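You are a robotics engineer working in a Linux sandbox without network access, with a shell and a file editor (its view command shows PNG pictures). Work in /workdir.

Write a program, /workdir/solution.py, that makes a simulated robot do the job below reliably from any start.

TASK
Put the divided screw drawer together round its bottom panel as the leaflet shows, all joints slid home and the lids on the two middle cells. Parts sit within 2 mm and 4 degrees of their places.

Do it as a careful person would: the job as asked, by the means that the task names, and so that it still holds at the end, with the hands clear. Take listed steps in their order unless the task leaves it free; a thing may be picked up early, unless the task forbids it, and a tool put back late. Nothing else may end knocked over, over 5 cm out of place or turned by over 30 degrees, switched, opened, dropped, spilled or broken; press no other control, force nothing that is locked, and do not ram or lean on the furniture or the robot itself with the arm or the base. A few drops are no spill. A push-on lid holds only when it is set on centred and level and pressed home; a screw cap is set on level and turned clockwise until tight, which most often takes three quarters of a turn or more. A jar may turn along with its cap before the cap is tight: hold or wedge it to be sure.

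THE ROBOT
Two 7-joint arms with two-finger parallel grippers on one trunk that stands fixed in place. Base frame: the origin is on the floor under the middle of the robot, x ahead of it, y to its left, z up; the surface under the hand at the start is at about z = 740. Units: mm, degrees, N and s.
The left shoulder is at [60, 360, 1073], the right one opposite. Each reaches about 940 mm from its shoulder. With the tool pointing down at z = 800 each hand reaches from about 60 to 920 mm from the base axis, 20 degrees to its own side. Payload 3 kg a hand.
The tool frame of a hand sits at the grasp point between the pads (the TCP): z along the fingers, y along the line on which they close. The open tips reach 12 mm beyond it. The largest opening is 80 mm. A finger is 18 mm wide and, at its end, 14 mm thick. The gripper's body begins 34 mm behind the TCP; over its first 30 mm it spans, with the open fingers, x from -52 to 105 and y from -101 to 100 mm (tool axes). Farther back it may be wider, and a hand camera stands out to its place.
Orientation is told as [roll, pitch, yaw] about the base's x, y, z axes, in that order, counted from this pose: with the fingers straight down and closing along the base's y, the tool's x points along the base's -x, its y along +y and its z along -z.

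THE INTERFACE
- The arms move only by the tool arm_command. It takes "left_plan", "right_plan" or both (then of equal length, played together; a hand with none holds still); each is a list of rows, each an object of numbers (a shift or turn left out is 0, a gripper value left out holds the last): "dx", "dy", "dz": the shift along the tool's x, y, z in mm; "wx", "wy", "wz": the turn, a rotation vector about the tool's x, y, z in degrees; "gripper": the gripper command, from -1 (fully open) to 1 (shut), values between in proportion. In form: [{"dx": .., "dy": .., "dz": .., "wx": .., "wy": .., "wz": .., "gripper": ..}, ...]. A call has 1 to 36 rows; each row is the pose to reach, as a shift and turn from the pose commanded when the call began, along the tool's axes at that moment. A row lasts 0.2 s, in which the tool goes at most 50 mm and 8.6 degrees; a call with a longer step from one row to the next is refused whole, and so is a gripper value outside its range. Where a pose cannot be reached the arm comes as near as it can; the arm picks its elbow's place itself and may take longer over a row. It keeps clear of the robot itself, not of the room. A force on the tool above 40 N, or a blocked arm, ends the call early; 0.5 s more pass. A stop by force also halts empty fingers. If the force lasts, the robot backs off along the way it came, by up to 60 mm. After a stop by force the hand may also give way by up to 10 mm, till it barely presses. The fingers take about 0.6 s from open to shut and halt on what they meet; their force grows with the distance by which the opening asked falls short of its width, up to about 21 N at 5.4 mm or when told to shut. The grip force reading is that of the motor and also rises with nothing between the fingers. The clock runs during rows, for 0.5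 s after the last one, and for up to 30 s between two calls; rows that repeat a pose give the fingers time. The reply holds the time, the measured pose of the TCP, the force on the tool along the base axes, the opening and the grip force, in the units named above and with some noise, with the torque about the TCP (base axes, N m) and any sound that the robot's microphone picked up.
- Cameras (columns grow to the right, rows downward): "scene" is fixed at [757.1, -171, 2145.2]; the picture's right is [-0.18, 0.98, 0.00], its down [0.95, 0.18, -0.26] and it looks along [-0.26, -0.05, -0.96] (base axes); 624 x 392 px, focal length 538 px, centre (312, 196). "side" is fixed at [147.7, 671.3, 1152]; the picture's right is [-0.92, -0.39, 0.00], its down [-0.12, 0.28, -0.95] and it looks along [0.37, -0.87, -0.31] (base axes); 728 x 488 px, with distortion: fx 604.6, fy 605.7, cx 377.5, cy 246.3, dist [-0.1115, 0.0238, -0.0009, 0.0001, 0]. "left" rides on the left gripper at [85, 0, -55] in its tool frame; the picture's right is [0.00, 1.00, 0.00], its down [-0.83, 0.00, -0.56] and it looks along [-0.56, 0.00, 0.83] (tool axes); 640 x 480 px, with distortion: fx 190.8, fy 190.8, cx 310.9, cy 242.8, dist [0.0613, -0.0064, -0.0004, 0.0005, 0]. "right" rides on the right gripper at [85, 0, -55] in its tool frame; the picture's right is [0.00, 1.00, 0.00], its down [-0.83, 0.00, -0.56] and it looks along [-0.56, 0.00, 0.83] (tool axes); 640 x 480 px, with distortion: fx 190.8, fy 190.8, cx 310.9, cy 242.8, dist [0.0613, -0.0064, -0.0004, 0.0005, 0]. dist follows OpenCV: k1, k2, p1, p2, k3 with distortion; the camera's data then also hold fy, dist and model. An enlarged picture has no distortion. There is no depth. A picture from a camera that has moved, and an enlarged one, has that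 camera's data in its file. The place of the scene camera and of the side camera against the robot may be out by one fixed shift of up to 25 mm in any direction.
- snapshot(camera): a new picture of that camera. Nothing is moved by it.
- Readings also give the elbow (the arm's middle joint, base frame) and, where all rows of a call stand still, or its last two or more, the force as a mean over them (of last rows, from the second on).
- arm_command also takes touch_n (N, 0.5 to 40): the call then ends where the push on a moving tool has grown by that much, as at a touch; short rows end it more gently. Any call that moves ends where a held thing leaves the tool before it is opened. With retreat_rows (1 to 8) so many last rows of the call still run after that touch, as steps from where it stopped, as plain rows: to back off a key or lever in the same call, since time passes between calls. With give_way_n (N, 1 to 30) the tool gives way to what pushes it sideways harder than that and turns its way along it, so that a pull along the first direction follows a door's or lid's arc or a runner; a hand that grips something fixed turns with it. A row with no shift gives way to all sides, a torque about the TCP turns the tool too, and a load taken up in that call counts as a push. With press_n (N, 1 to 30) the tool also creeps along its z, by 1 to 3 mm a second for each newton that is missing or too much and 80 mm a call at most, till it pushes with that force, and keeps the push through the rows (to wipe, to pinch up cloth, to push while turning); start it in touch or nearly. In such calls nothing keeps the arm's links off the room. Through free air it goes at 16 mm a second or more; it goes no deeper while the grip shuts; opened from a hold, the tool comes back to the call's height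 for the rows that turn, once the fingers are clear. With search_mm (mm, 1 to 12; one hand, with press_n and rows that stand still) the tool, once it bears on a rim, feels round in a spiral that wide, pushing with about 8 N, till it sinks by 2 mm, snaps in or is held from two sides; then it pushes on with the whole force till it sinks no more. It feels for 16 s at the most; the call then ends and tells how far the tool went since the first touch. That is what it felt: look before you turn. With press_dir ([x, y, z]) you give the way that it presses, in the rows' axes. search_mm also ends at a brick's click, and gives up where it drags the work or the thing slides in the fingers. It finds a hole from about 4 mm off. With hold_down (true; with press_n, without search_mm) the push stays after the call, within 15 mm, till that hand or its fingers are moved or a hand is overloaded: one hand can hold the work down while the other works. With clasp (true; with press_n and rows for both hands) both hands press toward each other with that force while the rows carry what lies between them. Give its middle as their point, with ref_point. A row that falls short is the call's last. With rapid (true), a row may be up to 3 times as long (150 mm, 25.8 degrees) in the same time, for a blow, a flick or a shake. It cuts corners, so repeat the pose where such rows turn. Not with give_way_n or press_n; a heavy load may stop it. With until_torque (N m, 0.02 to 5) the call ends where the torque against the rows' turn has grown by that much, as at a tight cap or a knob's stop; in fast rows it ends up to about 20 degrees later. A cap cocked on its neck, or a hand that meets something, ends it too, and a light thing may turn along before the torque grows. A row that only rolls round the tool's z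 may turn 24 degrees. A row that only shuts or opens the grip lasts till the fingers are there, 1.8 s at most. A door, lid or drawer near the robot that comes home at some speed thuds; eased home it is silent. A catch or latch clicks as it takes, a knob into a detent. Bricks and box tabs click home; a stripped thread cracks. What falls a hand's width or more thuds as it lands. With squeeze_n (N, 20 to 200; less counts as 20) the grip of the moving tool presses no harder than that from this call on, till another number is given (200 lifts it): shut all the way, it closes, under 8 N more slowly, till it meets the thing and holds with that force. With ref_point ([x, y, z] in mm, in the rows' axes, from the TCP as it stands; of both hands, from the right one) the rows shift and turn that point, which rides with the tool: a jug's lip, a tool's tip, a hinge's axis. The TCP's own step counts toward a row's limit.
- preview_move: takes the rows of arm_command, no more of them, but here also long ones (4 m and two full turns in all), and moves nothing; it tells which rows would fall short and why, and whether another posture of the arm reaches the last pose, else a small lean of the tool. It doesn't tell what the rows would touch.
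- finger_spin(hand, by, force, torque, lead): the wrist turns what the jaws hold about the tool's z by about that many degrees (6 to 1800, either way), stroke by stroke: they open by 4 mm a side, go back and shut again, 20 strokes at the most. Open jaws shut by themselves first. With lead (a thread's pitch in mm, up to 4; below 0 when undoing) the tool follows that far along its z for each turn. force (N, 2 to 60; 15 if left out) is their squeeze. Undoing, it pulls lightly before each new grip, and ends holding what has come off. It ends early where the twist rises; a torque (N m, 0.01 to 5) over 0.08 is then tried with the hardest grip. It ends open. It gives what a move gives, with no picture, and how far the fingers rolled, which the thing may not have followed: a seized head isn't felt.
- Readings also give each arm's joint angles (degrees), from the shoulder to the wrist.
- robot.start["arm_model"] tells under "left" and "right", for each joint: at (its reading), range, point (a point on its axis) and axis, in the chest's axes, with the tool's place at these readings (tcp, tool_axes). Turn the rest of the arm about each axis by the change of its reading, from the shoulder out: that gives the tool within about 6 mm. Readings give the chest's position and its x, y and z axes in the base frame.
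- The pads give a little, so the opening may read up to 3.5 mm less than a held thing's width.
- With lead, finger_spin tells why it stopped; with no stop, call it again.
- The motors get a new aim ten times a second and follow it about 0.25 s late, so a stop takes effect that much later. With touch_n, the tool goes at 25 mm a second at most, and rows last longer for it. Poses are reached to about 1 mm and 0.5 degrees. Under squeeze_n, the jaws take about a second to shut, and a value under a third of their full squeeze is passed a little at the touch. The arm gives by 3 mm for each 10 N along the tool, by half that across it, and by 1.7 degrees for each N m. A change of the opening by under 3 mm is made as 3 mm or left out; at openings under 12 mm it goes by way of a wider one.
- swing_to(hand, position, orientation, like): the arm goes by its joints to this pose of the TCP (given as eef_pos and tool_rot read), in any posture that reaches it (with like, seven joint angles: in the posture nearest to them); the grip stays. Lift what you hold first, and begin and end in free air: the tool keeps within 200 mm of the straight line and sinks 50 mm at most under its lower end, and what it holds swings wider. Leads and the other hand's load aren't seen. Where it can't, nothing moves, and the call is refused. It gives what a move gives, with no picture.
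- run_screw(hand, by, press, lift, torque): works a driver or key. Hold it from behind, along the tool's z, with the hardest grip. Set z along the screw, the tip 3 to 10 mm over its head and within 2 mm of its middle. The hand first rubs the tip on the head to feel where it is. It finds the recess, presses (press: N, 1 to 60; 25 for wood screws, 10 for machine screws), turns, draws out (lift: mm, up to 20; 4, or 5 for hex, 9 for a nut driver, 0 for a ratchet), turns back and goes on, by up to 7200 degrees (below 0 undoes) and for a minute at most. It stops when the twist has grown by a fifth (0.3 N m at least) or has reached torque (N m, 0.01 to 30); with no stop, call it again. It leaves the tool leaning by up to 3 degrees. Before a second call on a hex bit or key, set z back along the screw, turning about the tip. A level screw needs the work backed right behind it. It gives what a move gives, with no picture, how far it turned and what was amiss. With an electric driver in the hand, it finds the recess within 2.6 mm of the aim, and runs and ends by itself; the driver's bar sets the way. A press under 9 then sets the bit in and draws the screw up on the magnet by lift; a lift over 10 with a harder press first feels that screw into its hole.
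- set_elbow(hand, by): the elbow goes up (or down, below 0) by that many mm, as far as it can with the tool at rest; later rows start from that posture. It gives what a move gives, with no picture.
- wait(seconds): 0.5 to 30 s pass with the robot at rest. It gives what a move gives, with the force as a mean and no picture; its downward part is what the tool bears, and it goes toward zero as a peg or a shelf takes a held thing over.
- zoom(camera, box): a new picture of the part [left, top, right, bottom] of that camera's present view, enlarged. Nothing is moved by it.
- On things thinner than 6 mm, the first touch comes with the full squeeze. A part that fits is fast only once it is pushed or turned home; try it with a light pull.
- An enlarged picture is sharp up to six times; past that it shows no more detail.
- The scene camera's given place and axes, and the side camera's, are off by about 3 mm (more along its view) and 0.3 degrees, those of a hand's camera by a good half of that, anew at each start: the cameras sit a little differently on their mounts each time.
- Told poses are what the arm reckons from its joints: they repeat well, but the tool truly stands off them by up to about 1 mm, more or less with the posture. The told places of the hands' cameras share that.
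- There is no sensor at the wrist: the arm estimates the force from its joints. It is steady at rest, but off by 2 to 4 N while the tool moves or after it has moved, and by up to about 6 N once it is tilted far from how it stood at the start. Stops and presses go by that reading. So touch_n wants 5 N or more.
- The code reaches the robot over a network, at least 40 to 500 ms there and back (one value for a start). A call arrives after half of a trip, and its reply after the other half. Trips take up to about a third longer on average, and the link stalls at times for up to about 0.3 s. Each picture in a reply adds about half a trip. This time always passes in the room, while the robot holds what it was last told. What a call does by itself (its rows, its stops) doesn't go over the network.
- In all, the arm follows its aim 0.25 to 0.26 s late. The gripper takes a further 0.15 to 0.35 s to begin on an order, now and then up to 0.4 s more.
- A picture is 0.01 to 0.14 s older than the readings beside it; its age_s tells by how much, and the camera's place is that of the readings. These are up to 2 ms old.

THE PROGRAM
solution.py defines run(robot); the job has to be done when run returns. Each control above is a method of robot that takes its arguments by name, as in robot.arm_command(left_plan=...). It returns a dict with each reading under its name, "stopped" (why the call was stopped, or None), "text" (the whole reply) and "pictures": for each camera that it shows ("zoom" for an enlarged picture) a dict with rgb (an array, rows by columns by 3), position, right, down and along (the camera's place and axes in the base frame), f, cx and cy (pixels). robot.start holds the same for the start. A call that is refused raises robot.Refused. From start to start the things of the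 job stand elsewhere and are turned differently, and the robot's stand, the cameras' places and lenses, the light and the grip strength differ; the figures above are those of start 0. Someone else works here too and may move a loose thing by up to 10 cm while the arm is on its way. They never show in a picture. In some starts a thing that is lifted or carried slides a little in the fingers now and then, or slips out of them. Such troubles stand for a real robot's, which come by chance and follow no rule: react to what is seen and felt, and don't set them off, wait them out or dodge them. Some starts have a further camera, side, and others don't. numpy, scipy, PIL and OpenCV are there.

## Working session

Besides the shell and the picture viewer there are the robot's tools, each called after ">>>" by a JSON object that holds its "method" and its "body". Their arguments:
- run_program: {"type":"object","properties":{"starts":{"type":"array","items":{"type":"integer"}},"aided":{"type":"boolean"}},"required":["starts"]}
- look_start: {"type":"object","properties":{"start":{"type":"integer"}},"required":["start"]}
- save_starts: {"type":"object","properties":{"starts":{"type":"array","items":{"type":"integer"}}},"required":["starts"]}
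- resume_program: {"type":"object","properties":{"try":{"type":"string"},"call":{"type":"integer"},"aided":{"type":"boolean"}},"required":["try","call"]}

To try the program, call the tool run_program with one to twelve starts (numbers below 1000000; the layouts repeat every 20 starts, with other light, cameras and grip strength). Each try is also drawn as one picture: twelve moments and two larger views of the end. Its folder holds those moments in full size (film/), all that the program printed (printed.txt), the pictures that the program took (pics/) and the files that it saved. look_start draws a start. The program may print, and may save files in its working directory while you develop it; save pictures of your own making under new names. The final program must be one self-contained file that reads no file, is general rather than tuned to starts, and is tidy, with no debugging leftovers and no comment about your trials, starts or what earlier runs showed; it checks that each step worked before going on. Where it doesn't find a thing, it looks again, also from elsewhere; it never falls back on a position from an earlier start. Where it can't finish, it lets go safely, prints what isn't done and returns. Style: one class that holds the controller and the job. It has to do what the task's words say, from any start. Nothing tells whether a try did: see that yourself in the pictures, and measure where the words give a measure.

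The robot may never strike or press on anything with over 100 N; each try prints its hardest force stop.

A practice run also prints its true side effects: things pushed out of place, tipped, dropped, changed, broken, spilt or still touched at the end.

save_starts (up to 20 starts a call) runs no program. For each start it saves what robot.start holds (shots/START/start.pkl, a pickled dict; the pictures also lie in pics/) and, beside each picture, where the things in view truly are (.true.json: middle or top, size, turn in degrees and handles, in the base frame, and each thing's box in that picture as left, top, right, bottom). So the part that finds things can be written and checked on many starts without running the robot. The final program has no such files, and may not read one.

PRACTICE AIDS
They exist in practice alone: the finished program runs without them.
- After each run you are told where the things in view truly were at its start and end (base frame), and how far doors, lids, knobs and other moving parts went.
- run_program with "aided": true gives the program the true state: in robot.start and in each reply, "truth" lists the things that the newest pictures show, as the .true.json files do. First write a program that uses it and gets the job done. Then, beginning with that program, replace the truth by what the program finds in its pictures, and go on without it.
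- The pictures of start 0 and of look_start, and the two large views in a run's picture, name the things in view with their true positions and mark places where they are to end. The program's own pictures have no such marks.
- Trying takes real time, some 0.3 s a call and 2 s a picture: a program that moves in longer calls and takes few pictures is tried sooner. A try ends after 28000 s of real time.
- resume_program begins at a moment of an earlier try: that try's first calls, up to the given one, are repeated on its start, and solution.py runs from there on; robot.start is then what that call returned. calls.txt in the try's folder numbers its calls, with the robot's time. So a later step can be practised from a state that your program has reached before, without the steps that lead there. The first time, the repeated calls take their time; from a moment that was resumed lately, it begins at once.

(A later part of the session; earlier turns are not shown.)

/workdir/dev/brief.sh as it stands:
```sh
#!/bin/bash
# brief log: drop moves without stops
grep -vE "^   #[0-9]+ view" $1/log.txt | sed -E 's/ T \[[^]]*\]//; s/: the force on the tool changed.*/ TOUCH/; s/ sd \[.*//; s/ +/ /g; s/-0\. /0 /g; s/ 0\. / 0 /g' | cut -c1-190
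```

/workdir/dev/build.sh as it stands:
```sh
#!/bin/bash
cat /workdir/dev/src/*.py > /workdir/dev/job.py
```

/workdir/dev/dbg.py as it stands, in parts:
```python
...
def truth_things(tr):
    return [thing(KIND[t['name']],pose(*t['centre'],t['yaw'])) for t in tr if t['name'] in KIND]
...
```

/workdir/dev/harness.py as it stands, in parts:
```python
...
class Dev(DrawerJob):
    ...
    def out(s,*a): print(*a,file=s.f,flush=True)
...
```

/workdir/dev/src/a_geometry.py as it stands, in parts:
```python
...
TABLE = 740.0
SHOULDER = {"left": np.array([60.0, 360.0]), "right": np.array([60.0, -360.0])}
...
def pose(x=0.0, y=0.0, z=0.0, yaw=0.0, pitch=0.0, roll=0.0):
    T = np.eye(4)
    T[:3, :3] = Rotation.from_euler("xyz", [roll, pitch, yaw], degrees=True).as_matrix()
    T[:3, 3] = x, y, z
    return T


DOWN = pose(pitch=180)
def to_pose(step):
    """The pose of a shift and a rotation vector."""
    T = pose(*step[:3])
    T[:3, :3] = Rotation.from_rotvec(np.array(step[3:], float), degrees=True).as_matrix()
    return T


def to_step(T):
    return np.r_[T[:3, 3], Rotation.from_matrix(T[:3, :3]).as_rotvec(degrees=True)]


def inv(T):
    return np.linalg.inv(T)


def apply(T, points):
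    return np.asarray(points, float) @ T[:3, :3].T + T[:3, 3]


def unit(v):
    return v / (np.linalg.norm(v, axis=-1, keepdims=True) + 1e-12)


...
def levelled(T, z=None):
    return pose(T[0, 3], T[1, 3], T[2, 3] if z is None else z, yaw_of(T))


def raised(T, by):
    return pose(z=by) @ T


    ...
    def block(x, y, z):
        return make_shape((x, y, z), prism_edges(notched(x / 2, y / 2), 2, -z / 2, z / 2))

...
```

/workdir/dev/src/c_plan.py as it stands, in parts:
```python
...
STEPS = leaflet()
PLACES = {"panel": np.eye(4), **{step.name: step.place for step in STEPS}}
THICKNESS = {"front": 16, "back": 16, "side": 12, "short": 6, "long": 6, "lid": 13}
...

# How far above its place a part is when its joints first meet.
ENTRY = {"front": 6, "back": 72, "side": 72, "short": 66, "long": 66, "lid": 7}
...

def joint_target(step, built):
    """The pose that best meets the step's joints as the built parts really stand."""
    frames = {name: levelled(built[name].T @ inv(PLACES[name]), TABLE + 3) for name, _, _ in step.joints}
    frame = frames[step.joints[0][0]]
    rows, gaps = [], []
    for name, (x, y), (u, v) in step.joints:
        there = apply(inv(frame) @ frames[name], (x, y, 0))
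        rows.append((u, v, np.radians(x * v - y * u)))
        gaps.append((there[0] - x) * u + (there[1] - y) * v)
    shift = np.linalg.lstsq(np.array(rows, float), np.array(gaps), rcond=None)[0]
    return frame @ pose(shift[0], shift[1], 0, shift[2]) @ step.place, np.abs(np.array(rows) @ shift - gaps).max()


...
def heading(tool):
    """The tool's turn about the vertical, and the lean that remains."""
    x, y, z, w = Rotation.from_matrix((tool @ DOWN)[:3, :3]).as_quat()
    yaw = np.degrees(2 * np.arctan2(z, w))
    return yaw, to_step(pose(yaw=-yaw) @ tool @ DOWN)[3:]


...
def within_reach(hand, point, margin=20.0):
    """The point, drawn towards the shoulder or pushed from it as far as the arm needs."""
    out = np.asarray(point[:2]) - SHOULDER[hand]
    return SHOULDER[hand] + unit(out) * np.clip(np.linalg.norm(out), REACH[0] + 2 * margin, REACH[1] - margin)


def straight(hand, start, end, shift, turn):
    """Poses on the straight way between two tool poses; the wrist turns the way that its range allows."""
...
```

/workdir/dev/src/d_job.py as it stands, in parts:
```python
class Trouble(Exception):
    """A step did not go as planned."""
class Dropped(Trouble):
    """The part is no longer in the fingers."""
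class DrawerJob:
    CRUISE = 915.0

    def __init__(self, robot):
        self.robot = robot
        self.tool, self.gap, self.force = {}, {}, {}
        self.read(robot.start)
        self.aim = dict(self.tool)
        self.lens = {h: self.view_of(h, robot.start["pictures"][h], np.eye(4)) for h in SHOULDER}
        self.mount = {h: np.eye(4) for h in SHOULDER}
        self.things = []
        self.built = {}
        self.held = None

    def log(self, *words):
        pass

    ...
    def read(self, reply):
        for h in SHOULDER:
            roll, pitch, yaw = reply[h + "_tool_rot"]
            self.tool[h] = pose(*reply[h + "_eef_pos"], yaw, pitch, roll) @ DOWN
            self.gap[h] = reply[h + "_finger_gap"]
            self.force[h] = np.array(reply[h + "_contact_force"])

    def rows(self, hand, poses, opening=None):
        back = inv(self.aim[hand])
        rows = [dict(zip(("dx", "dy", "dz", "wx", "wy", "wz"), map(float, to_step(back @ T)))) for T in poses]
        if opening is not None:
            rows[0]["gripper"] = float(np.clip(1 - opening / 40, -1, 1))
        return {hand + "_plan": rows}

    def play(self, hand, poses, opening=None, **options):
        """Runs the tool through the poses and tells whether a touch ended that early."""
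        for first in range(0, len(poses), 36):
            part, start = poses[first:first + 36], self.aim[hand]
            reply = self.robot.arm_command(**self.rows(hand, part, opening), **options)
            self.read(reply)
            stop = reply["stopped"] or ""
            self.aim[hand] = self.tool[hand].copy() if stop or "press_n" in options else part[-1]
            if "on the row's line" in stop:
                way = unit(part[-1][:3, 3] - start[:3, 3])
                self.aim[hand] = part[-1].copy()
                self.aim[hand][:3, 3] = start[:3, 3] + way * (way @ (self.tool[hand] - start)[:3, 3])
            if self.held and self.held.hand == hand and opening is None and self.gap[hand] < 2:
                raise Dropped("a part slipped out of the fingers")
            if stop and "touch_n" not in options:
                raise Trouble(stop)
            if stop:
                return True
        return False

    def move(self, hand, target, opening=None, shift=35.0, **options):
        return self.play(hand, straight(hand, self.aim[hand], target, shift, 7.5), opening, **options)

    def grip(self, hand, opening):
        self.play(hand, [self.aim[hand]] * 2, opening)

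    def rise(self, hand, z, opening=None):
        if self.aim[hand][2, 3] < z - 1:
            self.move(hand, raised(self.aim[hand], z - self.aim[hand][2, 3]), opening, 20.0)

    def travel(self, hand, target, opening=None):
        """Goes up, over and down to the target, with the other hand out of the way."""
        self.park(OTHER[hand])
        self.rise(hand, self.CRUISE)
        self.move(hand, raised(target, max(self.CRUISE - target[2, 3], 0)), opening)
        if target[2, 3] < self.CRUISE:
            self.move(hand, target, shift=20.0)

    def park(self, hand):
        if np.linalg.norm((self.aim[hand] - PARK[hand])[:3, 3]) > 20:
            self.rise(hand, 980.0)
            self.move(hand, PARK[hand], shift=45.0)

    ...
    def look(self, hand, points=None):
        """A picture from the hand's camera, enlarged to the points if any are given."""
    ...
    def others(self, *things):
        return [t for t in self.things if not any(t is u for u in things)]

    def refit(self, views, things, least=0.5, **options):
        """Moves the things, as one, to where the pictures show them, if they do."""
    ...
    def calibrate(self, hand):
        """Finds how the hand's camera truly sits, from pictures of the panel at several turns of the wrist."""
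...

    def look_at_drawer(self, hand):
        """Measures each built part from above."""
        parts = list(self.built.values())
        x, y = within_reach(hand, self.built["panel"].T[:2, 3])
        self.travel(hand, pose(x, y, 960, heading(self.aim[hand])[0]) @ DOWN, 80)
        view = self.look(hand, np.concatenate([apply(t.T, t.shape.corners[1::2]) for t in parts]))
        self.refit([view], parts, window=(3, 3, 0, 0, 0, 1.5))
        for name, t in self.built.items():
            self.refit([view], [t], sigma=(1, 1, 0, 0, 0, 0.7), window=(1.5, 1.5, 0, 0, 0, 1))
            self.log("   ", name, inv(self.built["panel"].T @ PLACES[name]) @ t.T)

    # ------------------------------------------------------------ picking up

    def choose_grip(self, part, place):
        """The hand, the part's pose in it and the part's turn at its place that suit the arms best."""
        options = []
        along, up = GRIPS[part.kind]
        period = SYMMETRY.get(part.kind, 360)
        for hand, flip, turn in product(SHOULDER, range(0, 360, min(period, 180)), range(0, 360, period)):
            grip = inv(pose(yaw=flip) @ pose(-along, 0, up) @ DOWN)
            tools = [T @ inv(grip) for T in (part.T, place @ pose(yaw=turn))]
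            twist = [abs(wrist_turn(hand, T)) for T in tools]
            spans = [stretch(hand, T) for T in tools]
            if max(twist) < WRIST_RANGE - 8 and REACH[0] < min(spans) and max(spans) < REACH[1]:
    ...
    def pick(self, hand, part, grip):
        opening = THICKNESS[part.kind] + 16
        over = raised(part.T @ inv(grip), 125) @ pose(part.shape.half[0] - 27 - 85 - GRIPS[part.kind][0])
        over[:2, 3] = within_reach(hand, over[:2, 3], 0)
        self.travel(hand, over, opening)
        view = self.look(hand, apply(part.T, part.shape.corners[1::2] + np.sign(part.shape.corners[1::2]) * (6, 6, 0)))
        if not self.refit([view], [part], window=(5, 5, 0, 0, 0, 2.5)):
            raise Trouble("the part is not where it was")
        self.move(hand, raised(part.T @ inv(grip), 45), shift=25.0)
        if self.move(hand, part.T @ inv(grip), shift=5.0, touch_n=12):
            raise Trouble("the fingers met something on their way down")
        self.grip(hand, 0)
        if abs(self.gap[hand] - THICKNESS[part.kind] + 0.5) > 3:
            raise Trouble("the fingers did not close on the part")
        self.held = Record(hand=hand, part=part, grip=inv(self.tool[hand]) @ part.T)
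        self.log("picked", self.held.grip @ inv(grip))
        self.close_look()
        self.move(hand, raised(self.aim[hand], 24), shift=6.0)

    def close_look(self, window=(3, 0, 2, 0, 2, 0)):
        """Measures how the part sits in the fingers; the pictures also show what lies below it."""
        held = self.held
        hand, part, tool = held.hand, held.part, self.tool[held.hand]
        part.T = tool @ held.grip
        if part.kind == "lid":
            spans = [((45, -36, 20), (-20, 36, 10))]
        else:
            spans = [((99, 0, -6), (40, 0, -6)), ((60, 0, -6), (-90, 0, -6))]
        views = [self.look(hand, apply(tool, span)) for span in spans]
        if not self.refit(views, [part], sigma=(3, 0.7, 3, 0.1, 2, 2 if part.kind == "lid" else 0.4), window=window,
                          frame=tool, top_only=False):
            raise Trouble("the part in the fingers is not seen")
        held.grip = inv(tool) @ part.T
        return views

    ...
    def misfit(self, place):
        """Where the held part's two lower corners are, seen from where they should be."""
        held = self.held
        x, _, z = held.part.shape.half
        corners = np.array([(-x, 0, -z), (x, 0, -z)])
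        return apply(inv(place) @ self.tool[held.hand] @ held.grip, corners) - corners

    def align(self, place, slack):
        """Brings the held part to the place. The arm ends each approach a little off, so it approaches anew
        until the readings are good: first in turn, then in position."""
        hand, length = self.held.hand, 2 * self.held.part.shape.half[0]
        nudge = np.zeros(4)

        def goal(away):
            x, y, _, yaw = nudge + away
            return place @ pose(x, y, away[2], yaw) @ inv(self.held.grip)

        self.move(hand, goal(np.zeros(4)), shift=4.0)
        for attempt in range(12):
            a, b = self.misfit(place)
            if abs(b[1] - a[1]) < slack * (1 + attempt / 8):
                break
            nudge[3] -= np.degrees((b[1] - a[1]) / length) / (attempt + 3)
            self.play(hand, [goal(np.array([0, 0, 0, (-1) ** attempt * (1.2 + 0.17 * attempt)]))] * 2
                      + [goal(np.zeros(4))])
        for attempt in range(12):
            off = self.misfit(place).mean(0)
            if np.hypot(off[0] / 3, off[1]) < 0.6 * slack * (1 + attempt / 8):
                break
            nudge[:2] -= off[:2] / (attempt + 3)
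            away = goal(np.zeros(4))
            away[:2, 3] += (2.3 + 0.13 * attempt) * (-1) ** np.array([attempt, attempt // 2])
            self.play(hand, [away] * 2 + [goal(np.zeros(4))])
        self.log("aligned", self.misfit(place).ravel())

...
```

```bash
cd /workdir/dev; cp -r src src_v1; python - <<'E'
import re
p='src/a_geometry.py'; s=open(p).read()
s=s.replace('''def apply(T, points):''','''def adjoint(T):
    """Carries a small step from the frame T into the frame in which T is given."""
    R = T[:3, :3]
    return np.block([[R, np.radians(np.cross(T[:3, 3], R.T).T)], [0 * R, R]])


def apply(T, points):''')
open(p,'w').write(s)

p='src/c_plan.py'; s=open(p).read()
a=s.index('# How far above its place'); b=s.index('def joint_target')
s=s[:a]+'''# How far above its place a part is when its joints first meet, and when the last of them has begun.
ENTRY = {"front": (7, 7), "back": (72, 69), "side": (72, 63), "short": (66, 66), "long": (66, 66), "lid": (7, 7)}
WALLS = "front", "left side", "right side", "back"

# A little to the safe side of edges that have no lead-in, along and through the part.
BIAS = {"front": (0, -0.6), "back": (0, -0.3), "left side": (-0.3, 0), "right side": (0.3, 0)}

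# Where to try next when a part does not go in: along it, through it and turned.
ACROSS = [(0, y, yaw) for y, yaw in ((0, 0), (0, 0), (0.45, 0), (-0.45, 0), (0, 0.3), (0, -0.3), (0.8, 0), (-0.8, 0))]
TRIES = {"front": [(0, 0, 0)], "side": ACROSS, "short": ACROSS, "long": ACROSS,
         "back": [(x, y, 0) for y in (0, -0.5) for x in (0, 0.45, -0.45, 0)],
         "lid": [(0, 0, 0)] * 2 + [(r * np.cos(a), r * np.sin(a), 0) for r in (0.6, 1.1) for a in np.arange(6) * 2.1 + r]}


'''+s[b:]
open(p,'w').write(s)

p='src/d_job.py'; s=open(p).read()
s=s.replace('''        self.aim = dict(self.tool)
''','''        self.aim = dict(self.tool)
        self.doubt = {h: np.diag(self.SCATTER ** 2) for h in SHOULDER}
''').replace('''    CRUISE = 915.0
''','''    CRUISE = 915.0
    SCATTER = np.array([0.45, 0.45, 0.45, 0.2, 0.2, 0.2])
''')
a=s.index('    def play('); b=s.index('    def move(')
s=s[:a]+'''    def follow(self, hand, planned, doubt):
        """Keeps track of the commanded pose, from which all rows count but which no reading tells."""
        carry = adjoint(inv(planned) @ self.aim[hand])
        spread = carry @ self.doubt[hand] @ carry.T + np.diag((doubt * self.SCATTER) ** 2)
        scatter = self.SCATTER * max(np.linalg.norm(self.force[hand]) - 4, 1)
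        gain = spread @ inv(spread + np.diag(scatter ** 2))
        miss = to_step(inv(planned) @ self.tool[hand])
        self.aim[hand], self.doubt[hand] = planned @ to_pose(gain @ miss), spread - gain @ spread
        self.log("miss", miss)

    def play(self, hand, poses, opening=None, **options):
        """Runs the tool through the poses and tells whether a touch ended that early."""
        for first in range(0, len(poses), 36):
            part, start = poses[first:first + 36], self.aim[hand]
            reply = self.robot.arm_command(**self.rows(hand, part, opening), **options)
            self.read(reply)
            stop, end = reply["stopped"] or "", part[-1].copy()
            touched = "on the row's line" in stop
            if touched:
                way = unit((end - start)[:3, 3])
                end[:3, 3] = start[:3, 3] + way * (way @ (self.tool[hand] - start)[:3, 3])
            if touched or "press_n" in options:
                self.follow(hand, end, np.array([1, 1, 2 if touched else 8, 0.3, 0.3, 0.3]))
            elif stop:
                self.aim[hand] = self.tool[hand]
                self.follow(hand, self.tool[hand], 3)
            else:
                self.follow(hand, end, 0.1)
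            if self.held and self.held.hand == hand and opening is None and self.gap[hand] < 2:
                raise Dropped("a part slipped out of the fingers")
            if stop and "touch_n" not in options:
                raise Trouble(stop)
            if stop:
                return True
        return False

'''+s[b:]
s=s.replace('''    def grip(self, hand, opening):''','''    def shift(self, hand, by, pace, **options):
        return self.move(hand, pose(*by) @ self.aim[hand], shift=pace, **options)

    def grip(self, hand, opening):''')
a=s.index('    def look_at_drawer'); b=s.index('    # ------------------------------------------------------------ picking up')
s=s[:a]+'''    def look_at_drawer(self, hand):
        """Measures each built part from above."""
        parts = list(self.built.values())
        x, y = within_reach(hand, self.built["panel"].T[:2, 3])
        yaw = heading(self.aim[hand])[0]
        x, y = within_reach(hand, apply(pose(x, y, 0, yaw), (15, 0, 0)))
        self.travel(hand, pose(x, y, 960, yaw) @ DOWN, 80)
        view = self.look(hand, np.concatenate([apply(t.T, 1.04 * t.shape.corners[1::2]) for t in parts]))
        self.refit([view], parts, window=(3, 3, 0, 0, 0, 1.5))
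        for name, t in reversed(self.built.items()):
            self.refit([view], [t], sigma=(1, 1, 0, 0, 0, 0.7), window=(1.5, 1.5, 0, 0, 0, 1))
        for name in self.built:
            self.log("   ", name, inv(self.frame() @ PLACES[name]) @ self.built[name].T)

    def frame(self):
        """The drawer's frame: the panel's, or the middle of the walls once they hide its edges."""
        if "back" not in self.built:
            return self.built["panel"].T
        panel = self.built["panel"].T
        steps = [to_step(inv(panel) @ self.built[name].T @ inv(PLACES[name])) for name in WALLS]
        return levelled(panel @ to_pose(np.mean(steps, 0)), TABLE + 3)

'''+s[b:]
s=s.replace('''        self.held = Record(hand=hand, part=part, grip=inv(self.tool[hand]) @ part.T)
        self.log("picked", self.held.grip @ inv(grip))
        self.close_look()
        self.move(hand, raised(self.aim[hand], 24), shift=6.0)
''','''        self.hold(hand, part, grip)
        self.shift(hand, (0, 0, 24), 6.0)

    def hold(self, hand, part, grip):
        """Notes how the part sits in the fingers, which have centred it and, if it is a board, squared it."""
        off = to_step(inv(self.tool[hand]) @ part.T @ inv(grip))
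        off[[1] if part.kind == "lid" else [1, 3, 5]] = 0
        self.held = Record(hand=hand, part=part, grip=to_pose(off) @ grip, meant=grip)
''')
s=s.replace('''        if not self.refit(views, [part], sigma=(3, 0.7, 3, 0.1, 2, 2 if part.kind == "lid" else 0.4), window=window,
                          frame=tool, top_only=False):
            raise Trouble("the part in the fingers is not seen")
        held.grip = inv(tool) @ part.T
''','''        sigma = (3, 0.7, 3, 1, 1, 2) if part.kind == "lid" else (3, 0.7, 3, 0, 2, 0.4)
        if not self.refit(views, [part], sigma=sigma, window=window, frame=tool, top_only=False):
            raise Trouble("the part in the fingers is not seen")
        held.grip = inv(tool) @ part.T
        self.log("in hand", to_step(held.grip @ inv(held.meant)))
''').replace("window=(3, 0, 2, 0, 2, 0)):","window=(3, 0, 4, 0, 3, 0)):")
a=s.index('    def align(')
s=s[:a]+'''    def align(self, place, slack, along=3.0):
        """Brings the held part to the place. The arm ends each approach a little off, so it approaches anew
        until the readings are good: first in turn, then in position. Along the part the slack is wider."""
        hand, length = self.held.hand, 2 * self.held.part.shape.half[0]
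        nudge = np.zeros(4)

        def goal(away):
            x, y, z, yaw = nudge + away
            return place @ pose(x, y, z, yaw) @ inv(self.held.grip)

        self.move(hand, goal(np.zeros(4)), shift=4.0)
        for attempt in range(12):
            a, b = self.misfit(place)
            if abs(b[1] - a[1]) < slack * (1 + attempt / 8):
                break
            nudge[3] -= np.degrees((b[1] - a[1]) / length) / (attempt + 3)
            self.play(hand, [goal(np.array([0, 0, 0, (-1) ** attempt * (1.2 + 0.17 * attempt)]))] * 2
                      + [goal(np.zeros(4))])
        for attempt in range(16):
            off = self.misfit(place).mean(0)
            if np.hypot(off[0] / along, off[1]) < 0.6 * slack * (1 + attempt / 8):
                break
            nudge[:2] -= off[:2] / (attempt + 3)
            away = goal(np.zeros(4))
            away[:2, 3] += (2.3 + 0.13 * attempt) * (-1) ** np.array([attempt, attempt // 2])
            self.play(hand, [away] * 2 + [goal(np.zeros(4))])
        self.log("aligned", self.misfit(place).ravel())

    def sight(self, step, rough=False):
        """Measures the held part and the drawer below it, and gives the part's place in its joints."""
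        views = self.close_look((8, 0, 8, 0, 5, 0)) if rough else self.close_look()
        if step.kind == "lid":
            views = [self.look(self.held.hand, apply(self.frame(), list(product((-85, 85), (-60, 60), (55,)))))]
        parts = list(self.built.values())
        heights = [t.T[2, 3] for t in parts]
        self.refit(views, parts, sigma=(2, 2, 0.5, 0, 0, 1), window=(3, 3, 0, 0, 0, 1.5) if rough else (0,) * 6)
        for name in () if rough else sorted({name for name, _, _ in step.joints}):
            self.refit(views, [self.built[name]], sigma=(0.15, 0.15, 0, 0, 0, 0.07))
        for t, z in zip(parts, heights):
            t.T = levelled(t.T, z)
        target, strain = joint_target(step, self.built)
        self.log("target", target, "strain", strain)
        return target

    def enter(self, step, turn):
        """Starts the held part into its joints, and gives its place."""
        hand, (first, last) = self.held.hand, ENTRY[step.kind]
        turned = pose(yaw=turn)
        self.travel(hand, raised(joint_target(step, self.built)[0] @ turned, first + 22) @ inv(self.held.grip))
        target = self.sight(step, rough=True)
        for x, y, yaw in TRIES[step.kind]:
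            self.move(hand, raised(target @ turned, first + 4) @ inv(self.held.grip), shift=10.0)
            target = self.sight(step)
            start = target @ pose(*BIAS.get(step.name, (0, 0))) @ pose(x, y, 0, yaw) @ turned
            self.align(raised(start, first + 2.5), 0.2 if step.kind in ("short", "long") else 0.3,
                       3.0 if step.kind in ("short", "long") else 1.2)
            if step.kind == "front":
                return target @ turned
            self.shift(hand, (0, 0, last - 4.5 - self.misfit(start)[:, 2].mean()), 1.5, touch_n=14)
            self.close_look()
            self.log("ENTRY", step.name, self.misfit(target @ turned).ravel() - (0, 0, last, 0, 0, last))
            if self.misfit(start)[:, 2].max() < last - 1.5:
                return target @ turned
            self.shift(hand, (0, 0, first + 4 - self.misfit(start)[:, 2].min()), 4.0)
        raise Trouble("it does not go into its joints")

    def slide_home(self, step, place):
        """Lowers the started part until it stands. A wall's foot has to pass the edge of the panel."""
        hand = self.held.hand
        outward = -place[:3, 1]
        for attempt in range(5):
            if step.name in WALLS:
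                self.shift(hand, (0, 0, 9 - self.misfit(place)[:, 2].min()), 5.0, touch_n=14)
                inward = self.misfit(self.built["panel"].T @ step.place)[:, 1].max()
                self.log("inward", inward)
                if inward > 0.1 - 0.7 * attempt:
                    self.shift(hand, outward * (1.0 if attempt else inward + 0.5), 1.0)
            elif attempt:
                self.shift(hand, (0, 0, 3), 2.0)
            self.shift(hand, (0, 0, -4 - self.misfit(place)[:, 2].max()), 3.0, touch_n=10 + 2 * attempt)
            self.close_look()
            self.log("DOWN", step.name, self.misfit(place).ravel())
            if self.misfit(place)[:, 2].max() < 1.6:
                return
        raise Trouble("it does not slide home")

    def draw_up(self, place):
        """Slides the standing wall in the fingers to the place."""
        hand = self.held.hand
        self.shift(hand, (0, 0, 1.2 + (self.tool[hand] - self.aim[hand])[2, 3]), 2.0)
        for _ in range(3):
            off = place[:3, :2] @ self.misfit(place).mean(0)[:2]
            if np.abs(off).max() < 0.55:
                break
            self.shift(hand, -off, 1.0)
        self.shift(hand, (0, 0, -1.2), 2.0)
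        self.log("DRAWN", self.misfit(place).ravel())

    def let_go(self):
        hand, part = self.held.hand, self.held.part
        part.T, self.held = self.tool[hand] @ self.held.grip, None
        self.grip(hand, THICKNESS[part.kind] + 10)
        self.shift(hand, (0, 0, 40), 10.0)

    def do_step(self, step):
        self.log("=====", step.name)
        part = next(t for t in self.others(*self.built.values()) if t.kind == step.kind)
        hand, grip, turn = self.choose_grip(part, joint_target(step, self.built)[0])
        self.pick(hand, part, grip)
        place = self.enter(step, turn)
        self.slide_home(step, place)
        if step.name in WALLS:
            owner = "panel" if step.name == "front" else "front"
            self.draw_up(self.built[owner].T @ inv(PLACES[owner]) @ step.place)
        self.let_go()
        part.T = levelled(part.T @ pose(yaw=-turn), place[2, 3])
        self.built[step.name] = part
        self.look_at_drawer(hand)
'''
open(p,'w').write(s)
E
./build.sh; cat > ../solution.py <<'E'
import sys; sys.path.insert(0,'/workdir/dev')
from harness import *
def run(robot):
    j=Dev(robot)
    j.park('left'); j.park('right'); j.robot.snapshot(camera='scene')
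    j.things=truth_things(j.truth); P=j.built['panel']=[t for t in j.things if t.kind=='panel'][0]
    if abs(P.T[0,3]-527)<2 and abs(P.T[1,3]+126)<2:
        h='right'; T=pose(*(P.T[:2,3]+(40,40)),765,0)@DOWN
        j.travel(h,T,0); j.shift(h,(0,0,-12),2,touch_n=6); j.play(h,[j.aim[h]]*4,press_n=16)
        j.shift(h,(55,55,0),3,press_n=16); j.rise(h,915); j.robot.snapshot(camera=h)
        j.move(h,pose(700,0,915,40)@DOWN)
        r=j.robot.arm_command(**j.rows(h,straight(h,j.aim[h],pose(780,160,915,40)@DOWN,30,5))); j.out(r['text'][:500]); j.aim[h]=pose(780,160,915,40)@DOWN
        r=j.robot.arm_command(**j.rows(h,straight(h,j.aim[h],pose(700,0,915,40)@DOWN,30,5)))
        return
    for h in ('left','right'):
        j.calibrate(h); j.log(j.built['panel'].T)
    try:
        for step in STEPS: j.do_step(step)
    except Trouble as e:
        print(step.name,e); j.log('TROUBLE',e); return
    j.park('left'); j.park('right')
E
cat > key.sh <<'E'
#!/bin/bash
# key lines of a log
grep -E "^(=====|ENTRY|DOWN|DRAWN|TROUBLE|inward|NOTE|aligned)|strain" $1/log.txt | sed -E 's/target \([^)]*\) //; s/ +/ /g; s/-0\. /0 /g; s/ 0\. / 0 /g' | awk '/^=====/{printf "\n%s:",$0;next}{printf " %s;",$0}' | sed -E 's/===== //; s/(ENTRY|DOWN) [a-z 0-9]+\[/\1 [/g; s/strain 0.00;//g'; echo
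E
chmod +x key.sh
```

```text
(no output)
```

>>> {"method": "run_program", "body": {"starts": [5,7,18,9], "aided": true}}

```text
start 5: the program ran to its end; ended at 388 s after 282 calls; force stops 0; side effects: dr short2 is still touched; picture: runs/013_start5/film.png
truly, at the start (base frame, mm): drawer bottom panel middle [539.0, -165.0, 743.0], turned -157.0 degrees; walnut drawer front middle [635.0, -526.0, 784.0], turned -93.0 degrees; drawer back middle [693.0, -529.0, 784.0], turned 87.0 degrees; dovetailed drawer side middle [541.0, 121.0, 784.0], turned 98.0 degrees; long divider middle [519.0, -519.0, 771.0], turned -93.0 degrees; walnut cell lid middle [359.0, -99.0, 752.0], turned 13.0 degrees; dovetailed drawer side middle [598.0, 129.0, 784.0], turned 98.0 degrees; long divider middle [577.0, -522.0, 771.0], turned -93.0 degrees; walnut cell lid middle [356.0, -355.0, 752.0], turned 93.0 degrees; short divider middle [369.0, 96.0, 771.0], turned -82.0 degrees; short divider middle [426.0, 104.0, 771.0], turned -82.0 degrees; short divider middle [483.0, 113.0, 771.0], turned -82.0 degrees; five-slot stand middle [483.0, 113.0, 752.0], turned -82.0 degrees; screw drawer leaflet middle [836.0, -121.0, 873.0], turned -87.0 degrees; four-slot stand middle [606.0, -524.0, 752.0], turned -93.0 degrees
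truly, at the end (base frame, mm): drawer bottom panel middle [539.0, -165.0, 743.0], turned -157.0 degrees; walnut drawer front middle [506.0, -87.0, 776.0], turned -157.0 degrees; drawer back middle [572.0, -242.0, 776.0], turned 23.0 degrees; dovetailed drawer side middle [639.0, -122.0, 776.0], turned 113.0 degrees; long divider middle [517.0, -519.0, 771.0], turned -93.0 degrees; walnut cell lid middle [359.0, -99.0, 752.0], turned 13.0 degrees; dovetailed drawer side middle [438.0, -208.0, 776.0], turned -67.0 degrees; long divider middle [575.0, -522.0, 771.0], turned -93.0 degrees; walnut cell lid middle [356.0, -355.0, 752.0], turned 93.0 degrees; short divider middle [587.0, -144.0, 769.0], turned -67.0 degrees; short divider middle [539.0, -165.0, 769.0], turned -67.0 degrees; short divider middle [490.0, -185.0, 769.0], turned -67.0 degrees; hold-down arm middle [392.0, 649.0, 768.0], turned -90.0 degrees; hold-down arm middle [464.0, 649.0, 768.0], turned -90.0 degrees; five-slot stand middle [480.0, 112.0, 752.0], turned -82.0 degrees; screw drawer leaflet middle [836.0, -121.0, 873.0], turned -87.0 degrees
short divider 3 it does not slide home

start 7: the program ran to its end; ended at 440 s after 305 calls; force stops 0; side effects: dr long0 is still touched; picture: runs/013_start7/film.png
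truly, at the start (base frame, mm): drawer bottom panel middle [527.0, -54.0, 743.0], turned 97.0 degrees; walnut drawer front middle [579.0, -390.0, 784.0], turned -110.0 degrees; drawer back middle [634.0, -410.0, 784.0], turned 70.0 degrees; dovetailed drawer side middle [585.0, 229.0, 784.0], turned 110.0 degrees; long divider middle [470.0, -351.0, 771.0], turned -110.0 degrees; walnut cell lid middle [356.0, -90.0, 752.0], turned -120.0 degrees; dovetailed drawer side middle [640.0, 249.0, 784.0], turned 110.0 degrees; long divider middle [525.0, -370.0, 771.0], turned -110.0 degrees; walnut cell lid middle [340.0, -206.0, 752.0], turned 11.0 degrees; short divider middle [422.0, 169.0, 771.0], turned -70.0 degrees; short divider middle [476.0, 189.0, 771.0], turned -70.0 degrees; short divider middle [531.0, 209.0, 771.0], turned -70.0 degrees; screw drawer leaflet middle [865.0, -175.0, 873.0], turned -91.0 degrees; five-slot stand middle [531.0, 209.0, 752.0], turned -70.0 degrees; four-slot stand middle [552.0, -380.0, 752.0], turned -110.0 degrees
truly, at the end (base frame, mm): drawer bottom panel middle [528.0, -54.0, 743.0], turned 97.0 degrees; walnut drawer front middle [612.0, -44.0, 776.0], turned 97.0 degrees; drawer back middle [444.0, -65.0, 776.0], turned -83.0 degrees; dovetailed drawer side middle [542.0, -163.0, 776.0], turned 7.0 degrees; long divider middle [555.0, -51.0, 769.0], turned -83.0 degrees; walnut cell lid middle [356.0, -90.0, 752.0], turned -120.0 degrees; dovetailed drawer side middle [515.0, 54.0, 776.0], turned -173.0 degrees; long divider middle [525.0, -370.0, 771.0], turned -110.0 degrees; walnut cell lid middle [340.0, -206.0, 752.0], turned 11.0 degrees; short divider middle [535.0, -107.0, 769.0], turned -173.0 degrees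; short divider middle [528.0, -54.0, 769.0], turned -173.0 degrees; short divider middle [522.0, -2.0, 769.0], turned 7.0 degrees; four-slot stand middle [552.0, -380.0, 752.0], turned -110.0 degrees; five-slot stand middle [530.0, 208.0, 752.0], turned -70.0 degrees; screw drawer leaflet middle [865.0, -175.0, 873.0], turned -91.0 degrees; hold-down arm middle [392.0, 749.0, 768.0], turned -90.0 degrees
long divider 1 it does not slide home

start 18: the program ran to its end; ended at 455 s after 305 calls; force stops 0; side effects: dr long0 is still touched; picture: runs/013_start18/film.png
truly, at the start (base frame, mm): drawer bottom panel middle [540.0, -143.0, 743.0], turned -114.0 degrees; walnut drawer front middle [587.0, -529.0, 784.0], turned -96.0 degrees; drawer back middle [645.0, -536.0, 784.0], turned 84.0 degrees; dovetailed drawer side middle [555.0, 121.0, 784.0], turned 94.0 degrees; long divider middle [472.0, -516.0, 771.0], turned -96.0 degrees; walnut cell lid middle [342.0, -104.0, 752.0], turned -86.0 degrees; dovetailed drawer side middle [613.0, 125.0, 784.0], turned 94.0 degrees; long divider middle [530.0, -523.0, 771.0], turned -96.0 degrees; walnut cell lid middle [323.0, -421.0, 752.0], turned 103.0 degrees; short divider middle [381.0, 109.0, 771.0], turned -86.0 degrees; short divider middle [439.0, 113.0, 771.0], turned -86.0 degrees; short divider middle [497.0, 117.0, 771.0], turned -86.0 degrees; five-slot stand middle [497.0, 117.0, 752.0], turned -86.0 degrees; screw drawer leaflet middle [802.0, -149.0, 873.0], turned -89.0 degrees; four-slot stand middle [559.0, -526.0, 752.0], turned -96.0 degrees; backer insert middle [558.0, 655.0, 760.0], turned -86.0 degrees
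truly, at the end (base frame, mm): drawer bottom panel middle [541.0, -143.0, 743.0], turned -114.0 degrees; walnut drawer front middle [463.0, -110.0, 776.0], turned -114.0 degrees; drawer back middle [619.0, -178.0, 776.0], turned 66.0 degrees; dovetailed drawer side middle [585.0, -44.0, 776.0], turned 156.0 degrees; long divider middle [516.0, -134.0, 769.0], turned -114.0 degrees; walnut cell lid middle [342.0, -104.0, 752.0], turned -86.0 degrees; dovetailed drawer side middle [497.0, -244.0, 776.0], turned -24.0 degrees; long divider middle [529.0, -523.0, 771.0], turned -97.0 degrees; walnut cell lid middle [323.0, -421.0, 752.0], turned 103.0 degrees; short divider middle [562.0, -96.0, 769.0], turned -24.0 degrees; short divider middle [541.0, -145.0, 769.0], turned -24.0 degrees; short divider middle [519.0, -193.0, 769.0], turned 156.0 degrees; five-slot stand middle [496.0, 117.0, 752.0], turned -86.0 degrees; screw drawer leaflet middle [802.0, -149.0, 873.0], turned -89.0 degrees; hold-down arm middle [414.0, 649.0, 768.0], turned -90.0 degrees; clamp board middle [450.0, 655.0, 747.0], turned -90.0 degrees
long divider 1 it does not slide home

start 9: the program crashed; ended at 20 s after 9 calls; force stops 1, the hardest at 40 N; side effects: dr bottom is still touched; picture: runs/013_start9/film.png
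truly, at the start (base frame, mm): drawer bottom panel middle [527.0, -126.0, 743.0], turned 19.0 degrees; walnut drawer front middle [458.0, -405.0, 784.0], turned -80.0 degrees; drawer back middle [515.0, -395.0, 784.0], turned 100.0 degrees; dovetailed drawer side middle [635.0, 146.0, 784.0], turned 106.0 degrees; long divider middle [344.0, -426.0, 771.0], turned -80.0 degrees; walnut cell lid middle [343.0, -117.0, 752.0], turned -133.0 degrees; dovetailed drawer side middle [690.0, 162.0, 784.0], turned 106.0 degrees; long divider middle [401.0, -416.0, 771.0], turned -80.0 degrees; walnut cell lid middle [343.0, -209.0, 752.0], turned 108.0 degrees; short divider middle [467.0, 99.0, 771.0], turned -74.0 degrees; short divider middle [523.0, 115.0, 771.0], turned -74.0 degrees; short divider middle [579.0, 131.0, 771.0], turned -74.0 degrees; five-slot stand middle [579.0, 131.0, 752.0], turned -74.0 degrees; screw drawer leaflet middle [828.0, -287.0, 873.0], turned -86.0 degrees; four-slot stand middle [430.0, -410.0, 752.0], turned -80.0 degrees; backer insert middle [608.0, 655.0, 760.0], turned -86.0 degrees
truly, at the end (base frame, mm): drawer bottom panel middle [528.0, -126.0, 743.0], turned 19.0 degrees; walnut drawer front middle [458.0, -405.0, 784.0], turned -80.0 degrees; drawer back middle [515.0, -395.0, 784.0], turned 100.0 degrees; dovetailed drawer side middle [635.0, 146.0, 784.0], turned 106.0 degrees; long divider middle [344.0, -426.0, 771.0], turned -80.0 degrees; walnut cell lid middle [343.0, -117.0, 752.0], turned -133.0 degrees; dovetailed drawer side middle [690.0, 162.0, 784.0], turned 106.0 degrees; long divider middle [401.0, -416.0, 771.0], turned -80.0 degrees; walnut cell lid middle [343.0, -209.0, 752.0], turned 108.0 degrees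; short divider middle [467.0, 99.0, 771.0], turned -74.0 degrees; short divider middle [523.0, 115.0, 771.0], turned -74.0 degrees; short divider middle [579.0, 131.0, 771.0], turned -74.0 degrees; five-slot stand middle [579.0, 131.0, 752.0], turned -74.0 degrees; hold-down arm middle [392.0, 649.0, 768.0], turned -90.0 degrees; hold-down arm middle [464.0, 649.0, 768.0], turned -90.0 degrees; screw drawer leaflet middle [828.0, -287.0, 873.0], turned -86.0 degrees
Traceback (most recent call last):
  File "solution.py", line 10, in run
    j.shift(h,(55,55,0),3,press_n=16); j.rise(h,915); j.robot.snapshot(camera=h)
    ~~~~~~~^^^^^^^^^^^^^^^^^^^^^^^^^^
  File "/workdir/dev/job.py", line 648, in shift
    return self.move(hand, pose(*by) @ self.aim[hand], shift=pace, **options)
           ~~~~~~~~~^^^^^^^^^^^^^^^^^^^^^^^^^^^^^^^^^^^^^^^^^^^^^^^^^^^^^^^^^
  File "/workdir/dev/job.py", line 645, in move
    return self.play(hand, straight(hand, self.aim[hand], target, shift, 7.5), opening, **options)
           ~~~~~~~~~^^^^^^^^^^^^^^^^^^^^^^^^^^^^^^^^^^^^^^^^^^^^^^^^^^^^^^^^^^^^^^^^^^^^^^^^^^^^^^
  File "/workdir/dev/job.py", line 639, in play
    raise Trouble(stop)
job.Trouble: stopped in row 3 (right hand): the force on the tool passed its limit at 40 N (the readings are from after the stop); the commanded pose is now the measured one
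```

```bash
cd /workdir; for s in 5 7 18; do dev/key.sh runs/013_start$s; done; dev/brief.sh runs/013_start9 | tail -9; dev/brief.sh runs/013_start18 | grep -v miss| tail -14
```

```text
front:   aligned [0.24 0.16 0.01 0.24 0 0.01]; inward -0.53; DOWN [-0.7 -0.13 0.49 -0.7 -0.35 -0.68]; DRAWN [-0.32 -0.02 0.47 -0.33 -0.25 -0.26];
left side:   aligned [-0.16 0.04 -0.63 -0.16 0.28 -0.61]; ENTRY [-0.41 -0.24 -3.84 -0.41 -0.08 -3.54]; inward 0.26; DOWN [-1.4 -0.76 -0.91 -1.4 -0.46 0.08]; DRAWN [ 0.3 0.05 -0.12 0.3 0.06 0 ];
right side:   aligned [-0.23 -0.09 0.25 -0.23 0.08 0.22]; ENTRY [ 0.45 -0.18 -4.36 0.45 0 -4.54]; inward -0.76; DOWN [ 1.72 0.21 -0.22 1.72 0.92 0.14]; DRAWN [-0.34 -0.53 0.08 -0.34 0.17 0.44];
back: strain 0.13; strain 0.13; aligned [ 0.06 0.03 0.06 0.06 -0.14 -0.65]; ENTRY [ 0.23 0.22 -4.89 0.23 -0.35 -4.51]; inward 0.12; DOWN [ 0.76 -0.69 -0.41 0.76 -1.7 0.37]; DRAWN [ 0.38 0.75 -0.29 0.38 -0.49 0.05];
short divider 1: strain 0.07; strain 0.07; aligned [ 0.29 0 -0.37 0.29 -0.01 -0.26]; ENTRY [-0.23 0.04 -4.47 -0.23 -0.12 -4.86]; DOWN [ 1.22 -0.21 -0.8 1.22 -0.34 -0.47];
short divider 2: strain 0.29; strain 0.32; aligned [ 0.07 0.13 0.15 0.07 -0.1 0.07]; ENTRY [-0.51 0.16 -4.41 -0.52 0.39 -4.63]; DOWN [ 1.5 0.32 -1.16 1.5 0.5 -0.3 ];
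short divider 3: strain 0.32; strain 0.30; aligned [-0.02 0.27 -0.54 -0.02 -0.1 0.18]; ENTRY [-0.27 0.5 -4.31 -0.27 0.48 -3.7 ]; DOWN [-1.53 0.71 1.61 -1.57 0.76 -1.51]; DOWN [-1.95 0.79 2.07 -2. 0.63 -1.74]; DOWN [-1.94 0.89 2.15 -1.99 0.65 -1.84]; DOWN [-1.82 0.94 2.19 -1.87 0.64 -1.76]; DOWN [-2.03 0.92 1.83 -2.07 0.7 -1.89]; TROUBLE it does not slide home;

front:   aligned [-0.06 0.22 -0.2 -0.06 -0.11 -0.37]; inward -0.38; DOWN [ 0.43 -0.98 -0.53 0.43 -1.22 -0.34]; DRAWN [-0.11 -0.33 -0.11 -0.11 -0.56 -0.36];
left side:   aligned [ 0.04 -0.1 0.25 0.04 0.02 0.17]; ENTRY [ 9.72 -0.39 -12. 8.23 -0.6 10.16];  aligned [-0.03 0.03 -0.3 -0.03 -0.11 -1.03]; ENTRY [-0.6 -0.02 -3.34 -0.6 -0.02 -4.06]; inward 0.16; DOWN [ 0.23 -0.91 0.56 0.22 -0.77 -0.64]; DRAWN [-0.11 0.53 0.69 -0.11 0.67 -0.8 ];
right side:   aligned [-0.02 0.29 0.84 -0.02 0.01 0.98]; ENTRY [ 2.24 -0.1 -8.76 2.19 -0.35 -4.57]; inward 0.80; DOWN [ 0.37 -1.49 -0.5 0.36 -1.82 0.76]; DRAWN [ 0.36 0.08 -0.7 0.36 0.03 0.56];
back: strain 0.05; strain 0.06; aligned [ 0.07 0.05 -0.03 0.07 0.26 0.46]; ENTRY [-0.31 -0.51 -5.04 -0.31 -0.38 -4.63]; inward 0.96; DOWN [-0.3 -2.1 -0.08 -0.3 -1.89 0.03]; DRAWN [-0.34 0.22 0.22 -0.35 -0.31 0.33];
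short divider 1: strain 0.12; strain 0.15; aligned [ 0.15 -0.16 -0.1 0.15 0.03 -0.41]; ENTRY [-0.23 -0.52 -4.42 -0.23 -0.24 -5.05]; DOWN [ 0.26 0.41 -0.59 0.26 0.6 -1.16];
short divider 2: strain 0.35; strain 0.41; aligned [ 0.09 0 0.18 0.09 -0.17 0.03]; ENTRY [ 0.22 0.02 -4.55 0.22 -0.18 -5.11]; DOWN [ 0.15 0.15 -0.56 0.15 -0.05 -0.94];
short divider 3: strain 0.42; strain 0.42; aligned [ 0.04 -0.05 -0.22 0.04 0.09 0.14]; ENTRY [ 0.15 0.2 -4.12 0.15 0.35 -3.77]; DOWN [ 0.2 -0.13 -0.56 0.2 -0.06 -0.45];
long divider 1: strain 0.11; strain 0.11; aligned [ 0.05 -0.15 -0.16 0.05 0.04 0.46]; ENTRY [-0.21 -0.31 -6.4 -0.22 -0.1 -4.45]; DOWN [-0.35 -0.11 2. -0.37 0.15 -0.87]; DOWN [-0.75 -0.45 3.14 -0.8 0.28 -1.01]; DOWN [-0.81 -0.19 3.3 -0.86 0.68 -1.21]; DOWN [-0.53 -0.42 2.82 -0.57 0.34 -1.12]; DOWN [-1.21 -0.39 3.39 -1.26 0.52 -1.25]; TROUBLE it does not slide home;

front:   aligned [-0.2 0.11 -0.53 -0.2 -0.16 -0.09]; inward -0.49; DOWN [-0.09 -0.13 -0.41 -0.09 -0.21 -0.9 ]; DRAWN [-0.05 0.27 -0.23 -0.05 0.19 -0.27];
left side:   aligned [ 0.01 0.02 0.04 0.01 -0.13 0.67]; ENTRY [-0.93 0.29 -3.46 -0.93 0.48 -4.59]; inward 0.39; DOWN [-1.6 -1.14 -0.06 -1.6 -0.29 -0.08]; DRAWN [-0.6 -0.27 0.2 -0.6 0.28 -0.11];
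right side:   aligned [-0.24 -0.21 0.06 -0.24 -0.07 -0.77]; ENTRY [-0.78 0.17 -3. -0.8 0.38 -5.78]; inward 0.09; DOWN [ 1.73 0.36 -0.69 1.73 0.59 -0.28]; DRAWN [ 0.31 -0.75 -0.92 0.3 -0.52 -0.22];
back: strain 0.19; strain 0.19; aligned [-0.13 0.25 0 -0.13 0.25 0.43]; ENTRY [ 0.08 -0.73 -5.46 0.08 -0.45 -5.35]; inward 0.19; DOWN [-0.02 -0.84 -0.35 -0.02 -0.73 -0.08]; DRAWN [-0.34 -0.17 -0.35 -0.34 -1.03 -0.08];
short divider 1: strain 0.56; strain 0.54; aligned [ 0.06 -0.11 0.18 0.06 0.08 -0.19]; ENTRY [-0.17 -0.1 -4.29 -0.17 -0.04 -4.69]; DOWN [ 1.07 -0.38 -0.37 1.07 -0.38 -0.18];
short divider 2: strain 0.44; strain 0.44; aligned [-0.59 0.13 -0.52 -0.59 -0.14 -0.43]; ENTRY [ 0.07 0.22 -3.52 0.07 0.01 -3.35]; DOWN [ 1.01 0.15 -0.57 1.01 -0.04 -0.22];
short divider 3: strain 0.35; strain 0.34; aligned [-0.04 0 -0.16 -0.04 -0.13 -0.06]; ENTRY [ 0.21 0.38 -4.29 0.21 0.15 -4.36]; DOWN [-1.29 -0.18 -0.49 -1.3 -0.32 -1.11];
long divider 1: strain 0.06; strain 0.03; aligned [ 0.06 0.04 -0.12 0.06 0.1 -0.47]; ENTRY [-0.39 0.11 -3.53 -0.39 0.09 -3.72]; DOWN [-1.82 0.39 2.21 -1.9 0.19 -3.6 ]; DOWN [-1.99 0.28 4.12 -2.12 0.16 -3.53]; DOWN [-1.54 0.39 5.47 -1.75 0.2 -3.87]; DOWN [-1.67 0.48 6.21 -1.9 0.4 -3.83]; DOWN [-1.94 0.55 6.32 -2.18 0.45 -3.75]; TROUBLE it does not slide home;
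miss [ 0.4 -0.9 0.4 0 0.1 0.1]
 #6 arm_c r t15 [567.6, -85.4, 765.5] [0.0, 0.1, -0.1] F [-0.6, 0.3, 0.1] g 0.0 
miss [-0.6 0.6 -0.5 0 0.1 0.1]
 #7 arm_c r t17 [567.9, -85.4, 758.3] [0.0, 0.1, -0.1] F [-3.1, 1.8, 1.5] g 0.0 {'touch_n': 6} stopped in row 6 (right hand) TOUCH
miss [-0.66 0.36 0 0.03 0.11 0.08]
 #8 arm_c r t19 [568.0, -85.5, 758.3] [0.0, 0.0, -0.1] F [-9.7, -1.9, 17.7] g 0.0 {'press_n': 16} 
miss [-0.38 0.06 0 0.03 0 0.06]
 #9 arm_c r t20 [571.3, -83.6, 758.1] [0.0, 0.1, -0.1] F [-0.1, 0.6, 2.0] g 9.8 {'press_n': 16} stopped in row 3 (right hand): the force on the tool passed its limit at 40 N (the readings ar
miss [ 51.29 -53.08 0.17 0.03 0.1 0.06]
fit ['long'] sup 0.90 n142 step [ 0.01 -0.19 -0.11 0 -0.46 0.02]
in hand [-0.56 0.08 0.33 0 -3.02 0.17]
DOWN long divider 1 [-1.54 0.39 5.47 -1.75 0.2 -3.87]
 #298 arm_c r t449 [502.5, -166.2, 789.0] [-0.2, 0.5, 66.2] F [-0.8, -1.2, 0.1] g 5.6 
 #299 arm_c r t450 [502.5, -166.3, 785.3] [-0.1, 0.5, 66.2] F [-0.4, -1.1, 1.1] g 5.6 {'touch_n': 16} stopped in row 5 (right hand) TOUCH
fit ['long'] sup 0.90 n138 step [ 0.03 -0.07 -0.57 0 -0.19 -0.03]
in hand [-0.52 0 -0.24 0 -3.21 0.14]
DOWN long divider 1 [-1.67 0.48 6.21 -1.9 0.4 -3.83]
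 #302 arm_c r t452 [502.6, -166.2, 787.8] [-0.2, 0.5, 66.2] F [-1.0, -0.7, -0.1] g 5.6 
 #303 arm_c r t454 [502.7, -166.1, 785.5] [-0.1, 0.5, 66.2] F [-1.5, -0.8, 2.4] g 5.6 {'touch_n': 18} stopped in row 5 (right hand) TOUCH
fit ['long'] sup 0.89 n140 step [-0.01 0.05 0.11 0 -0.01 0 ]
in hand [-0.53 0.05 -0.13 0 -3.22 0.14]
DOWN long divider 1 [-1.94 0.55 6.32 -2.18 0.45 -3.75]
TROUBLE it does not slide home
```

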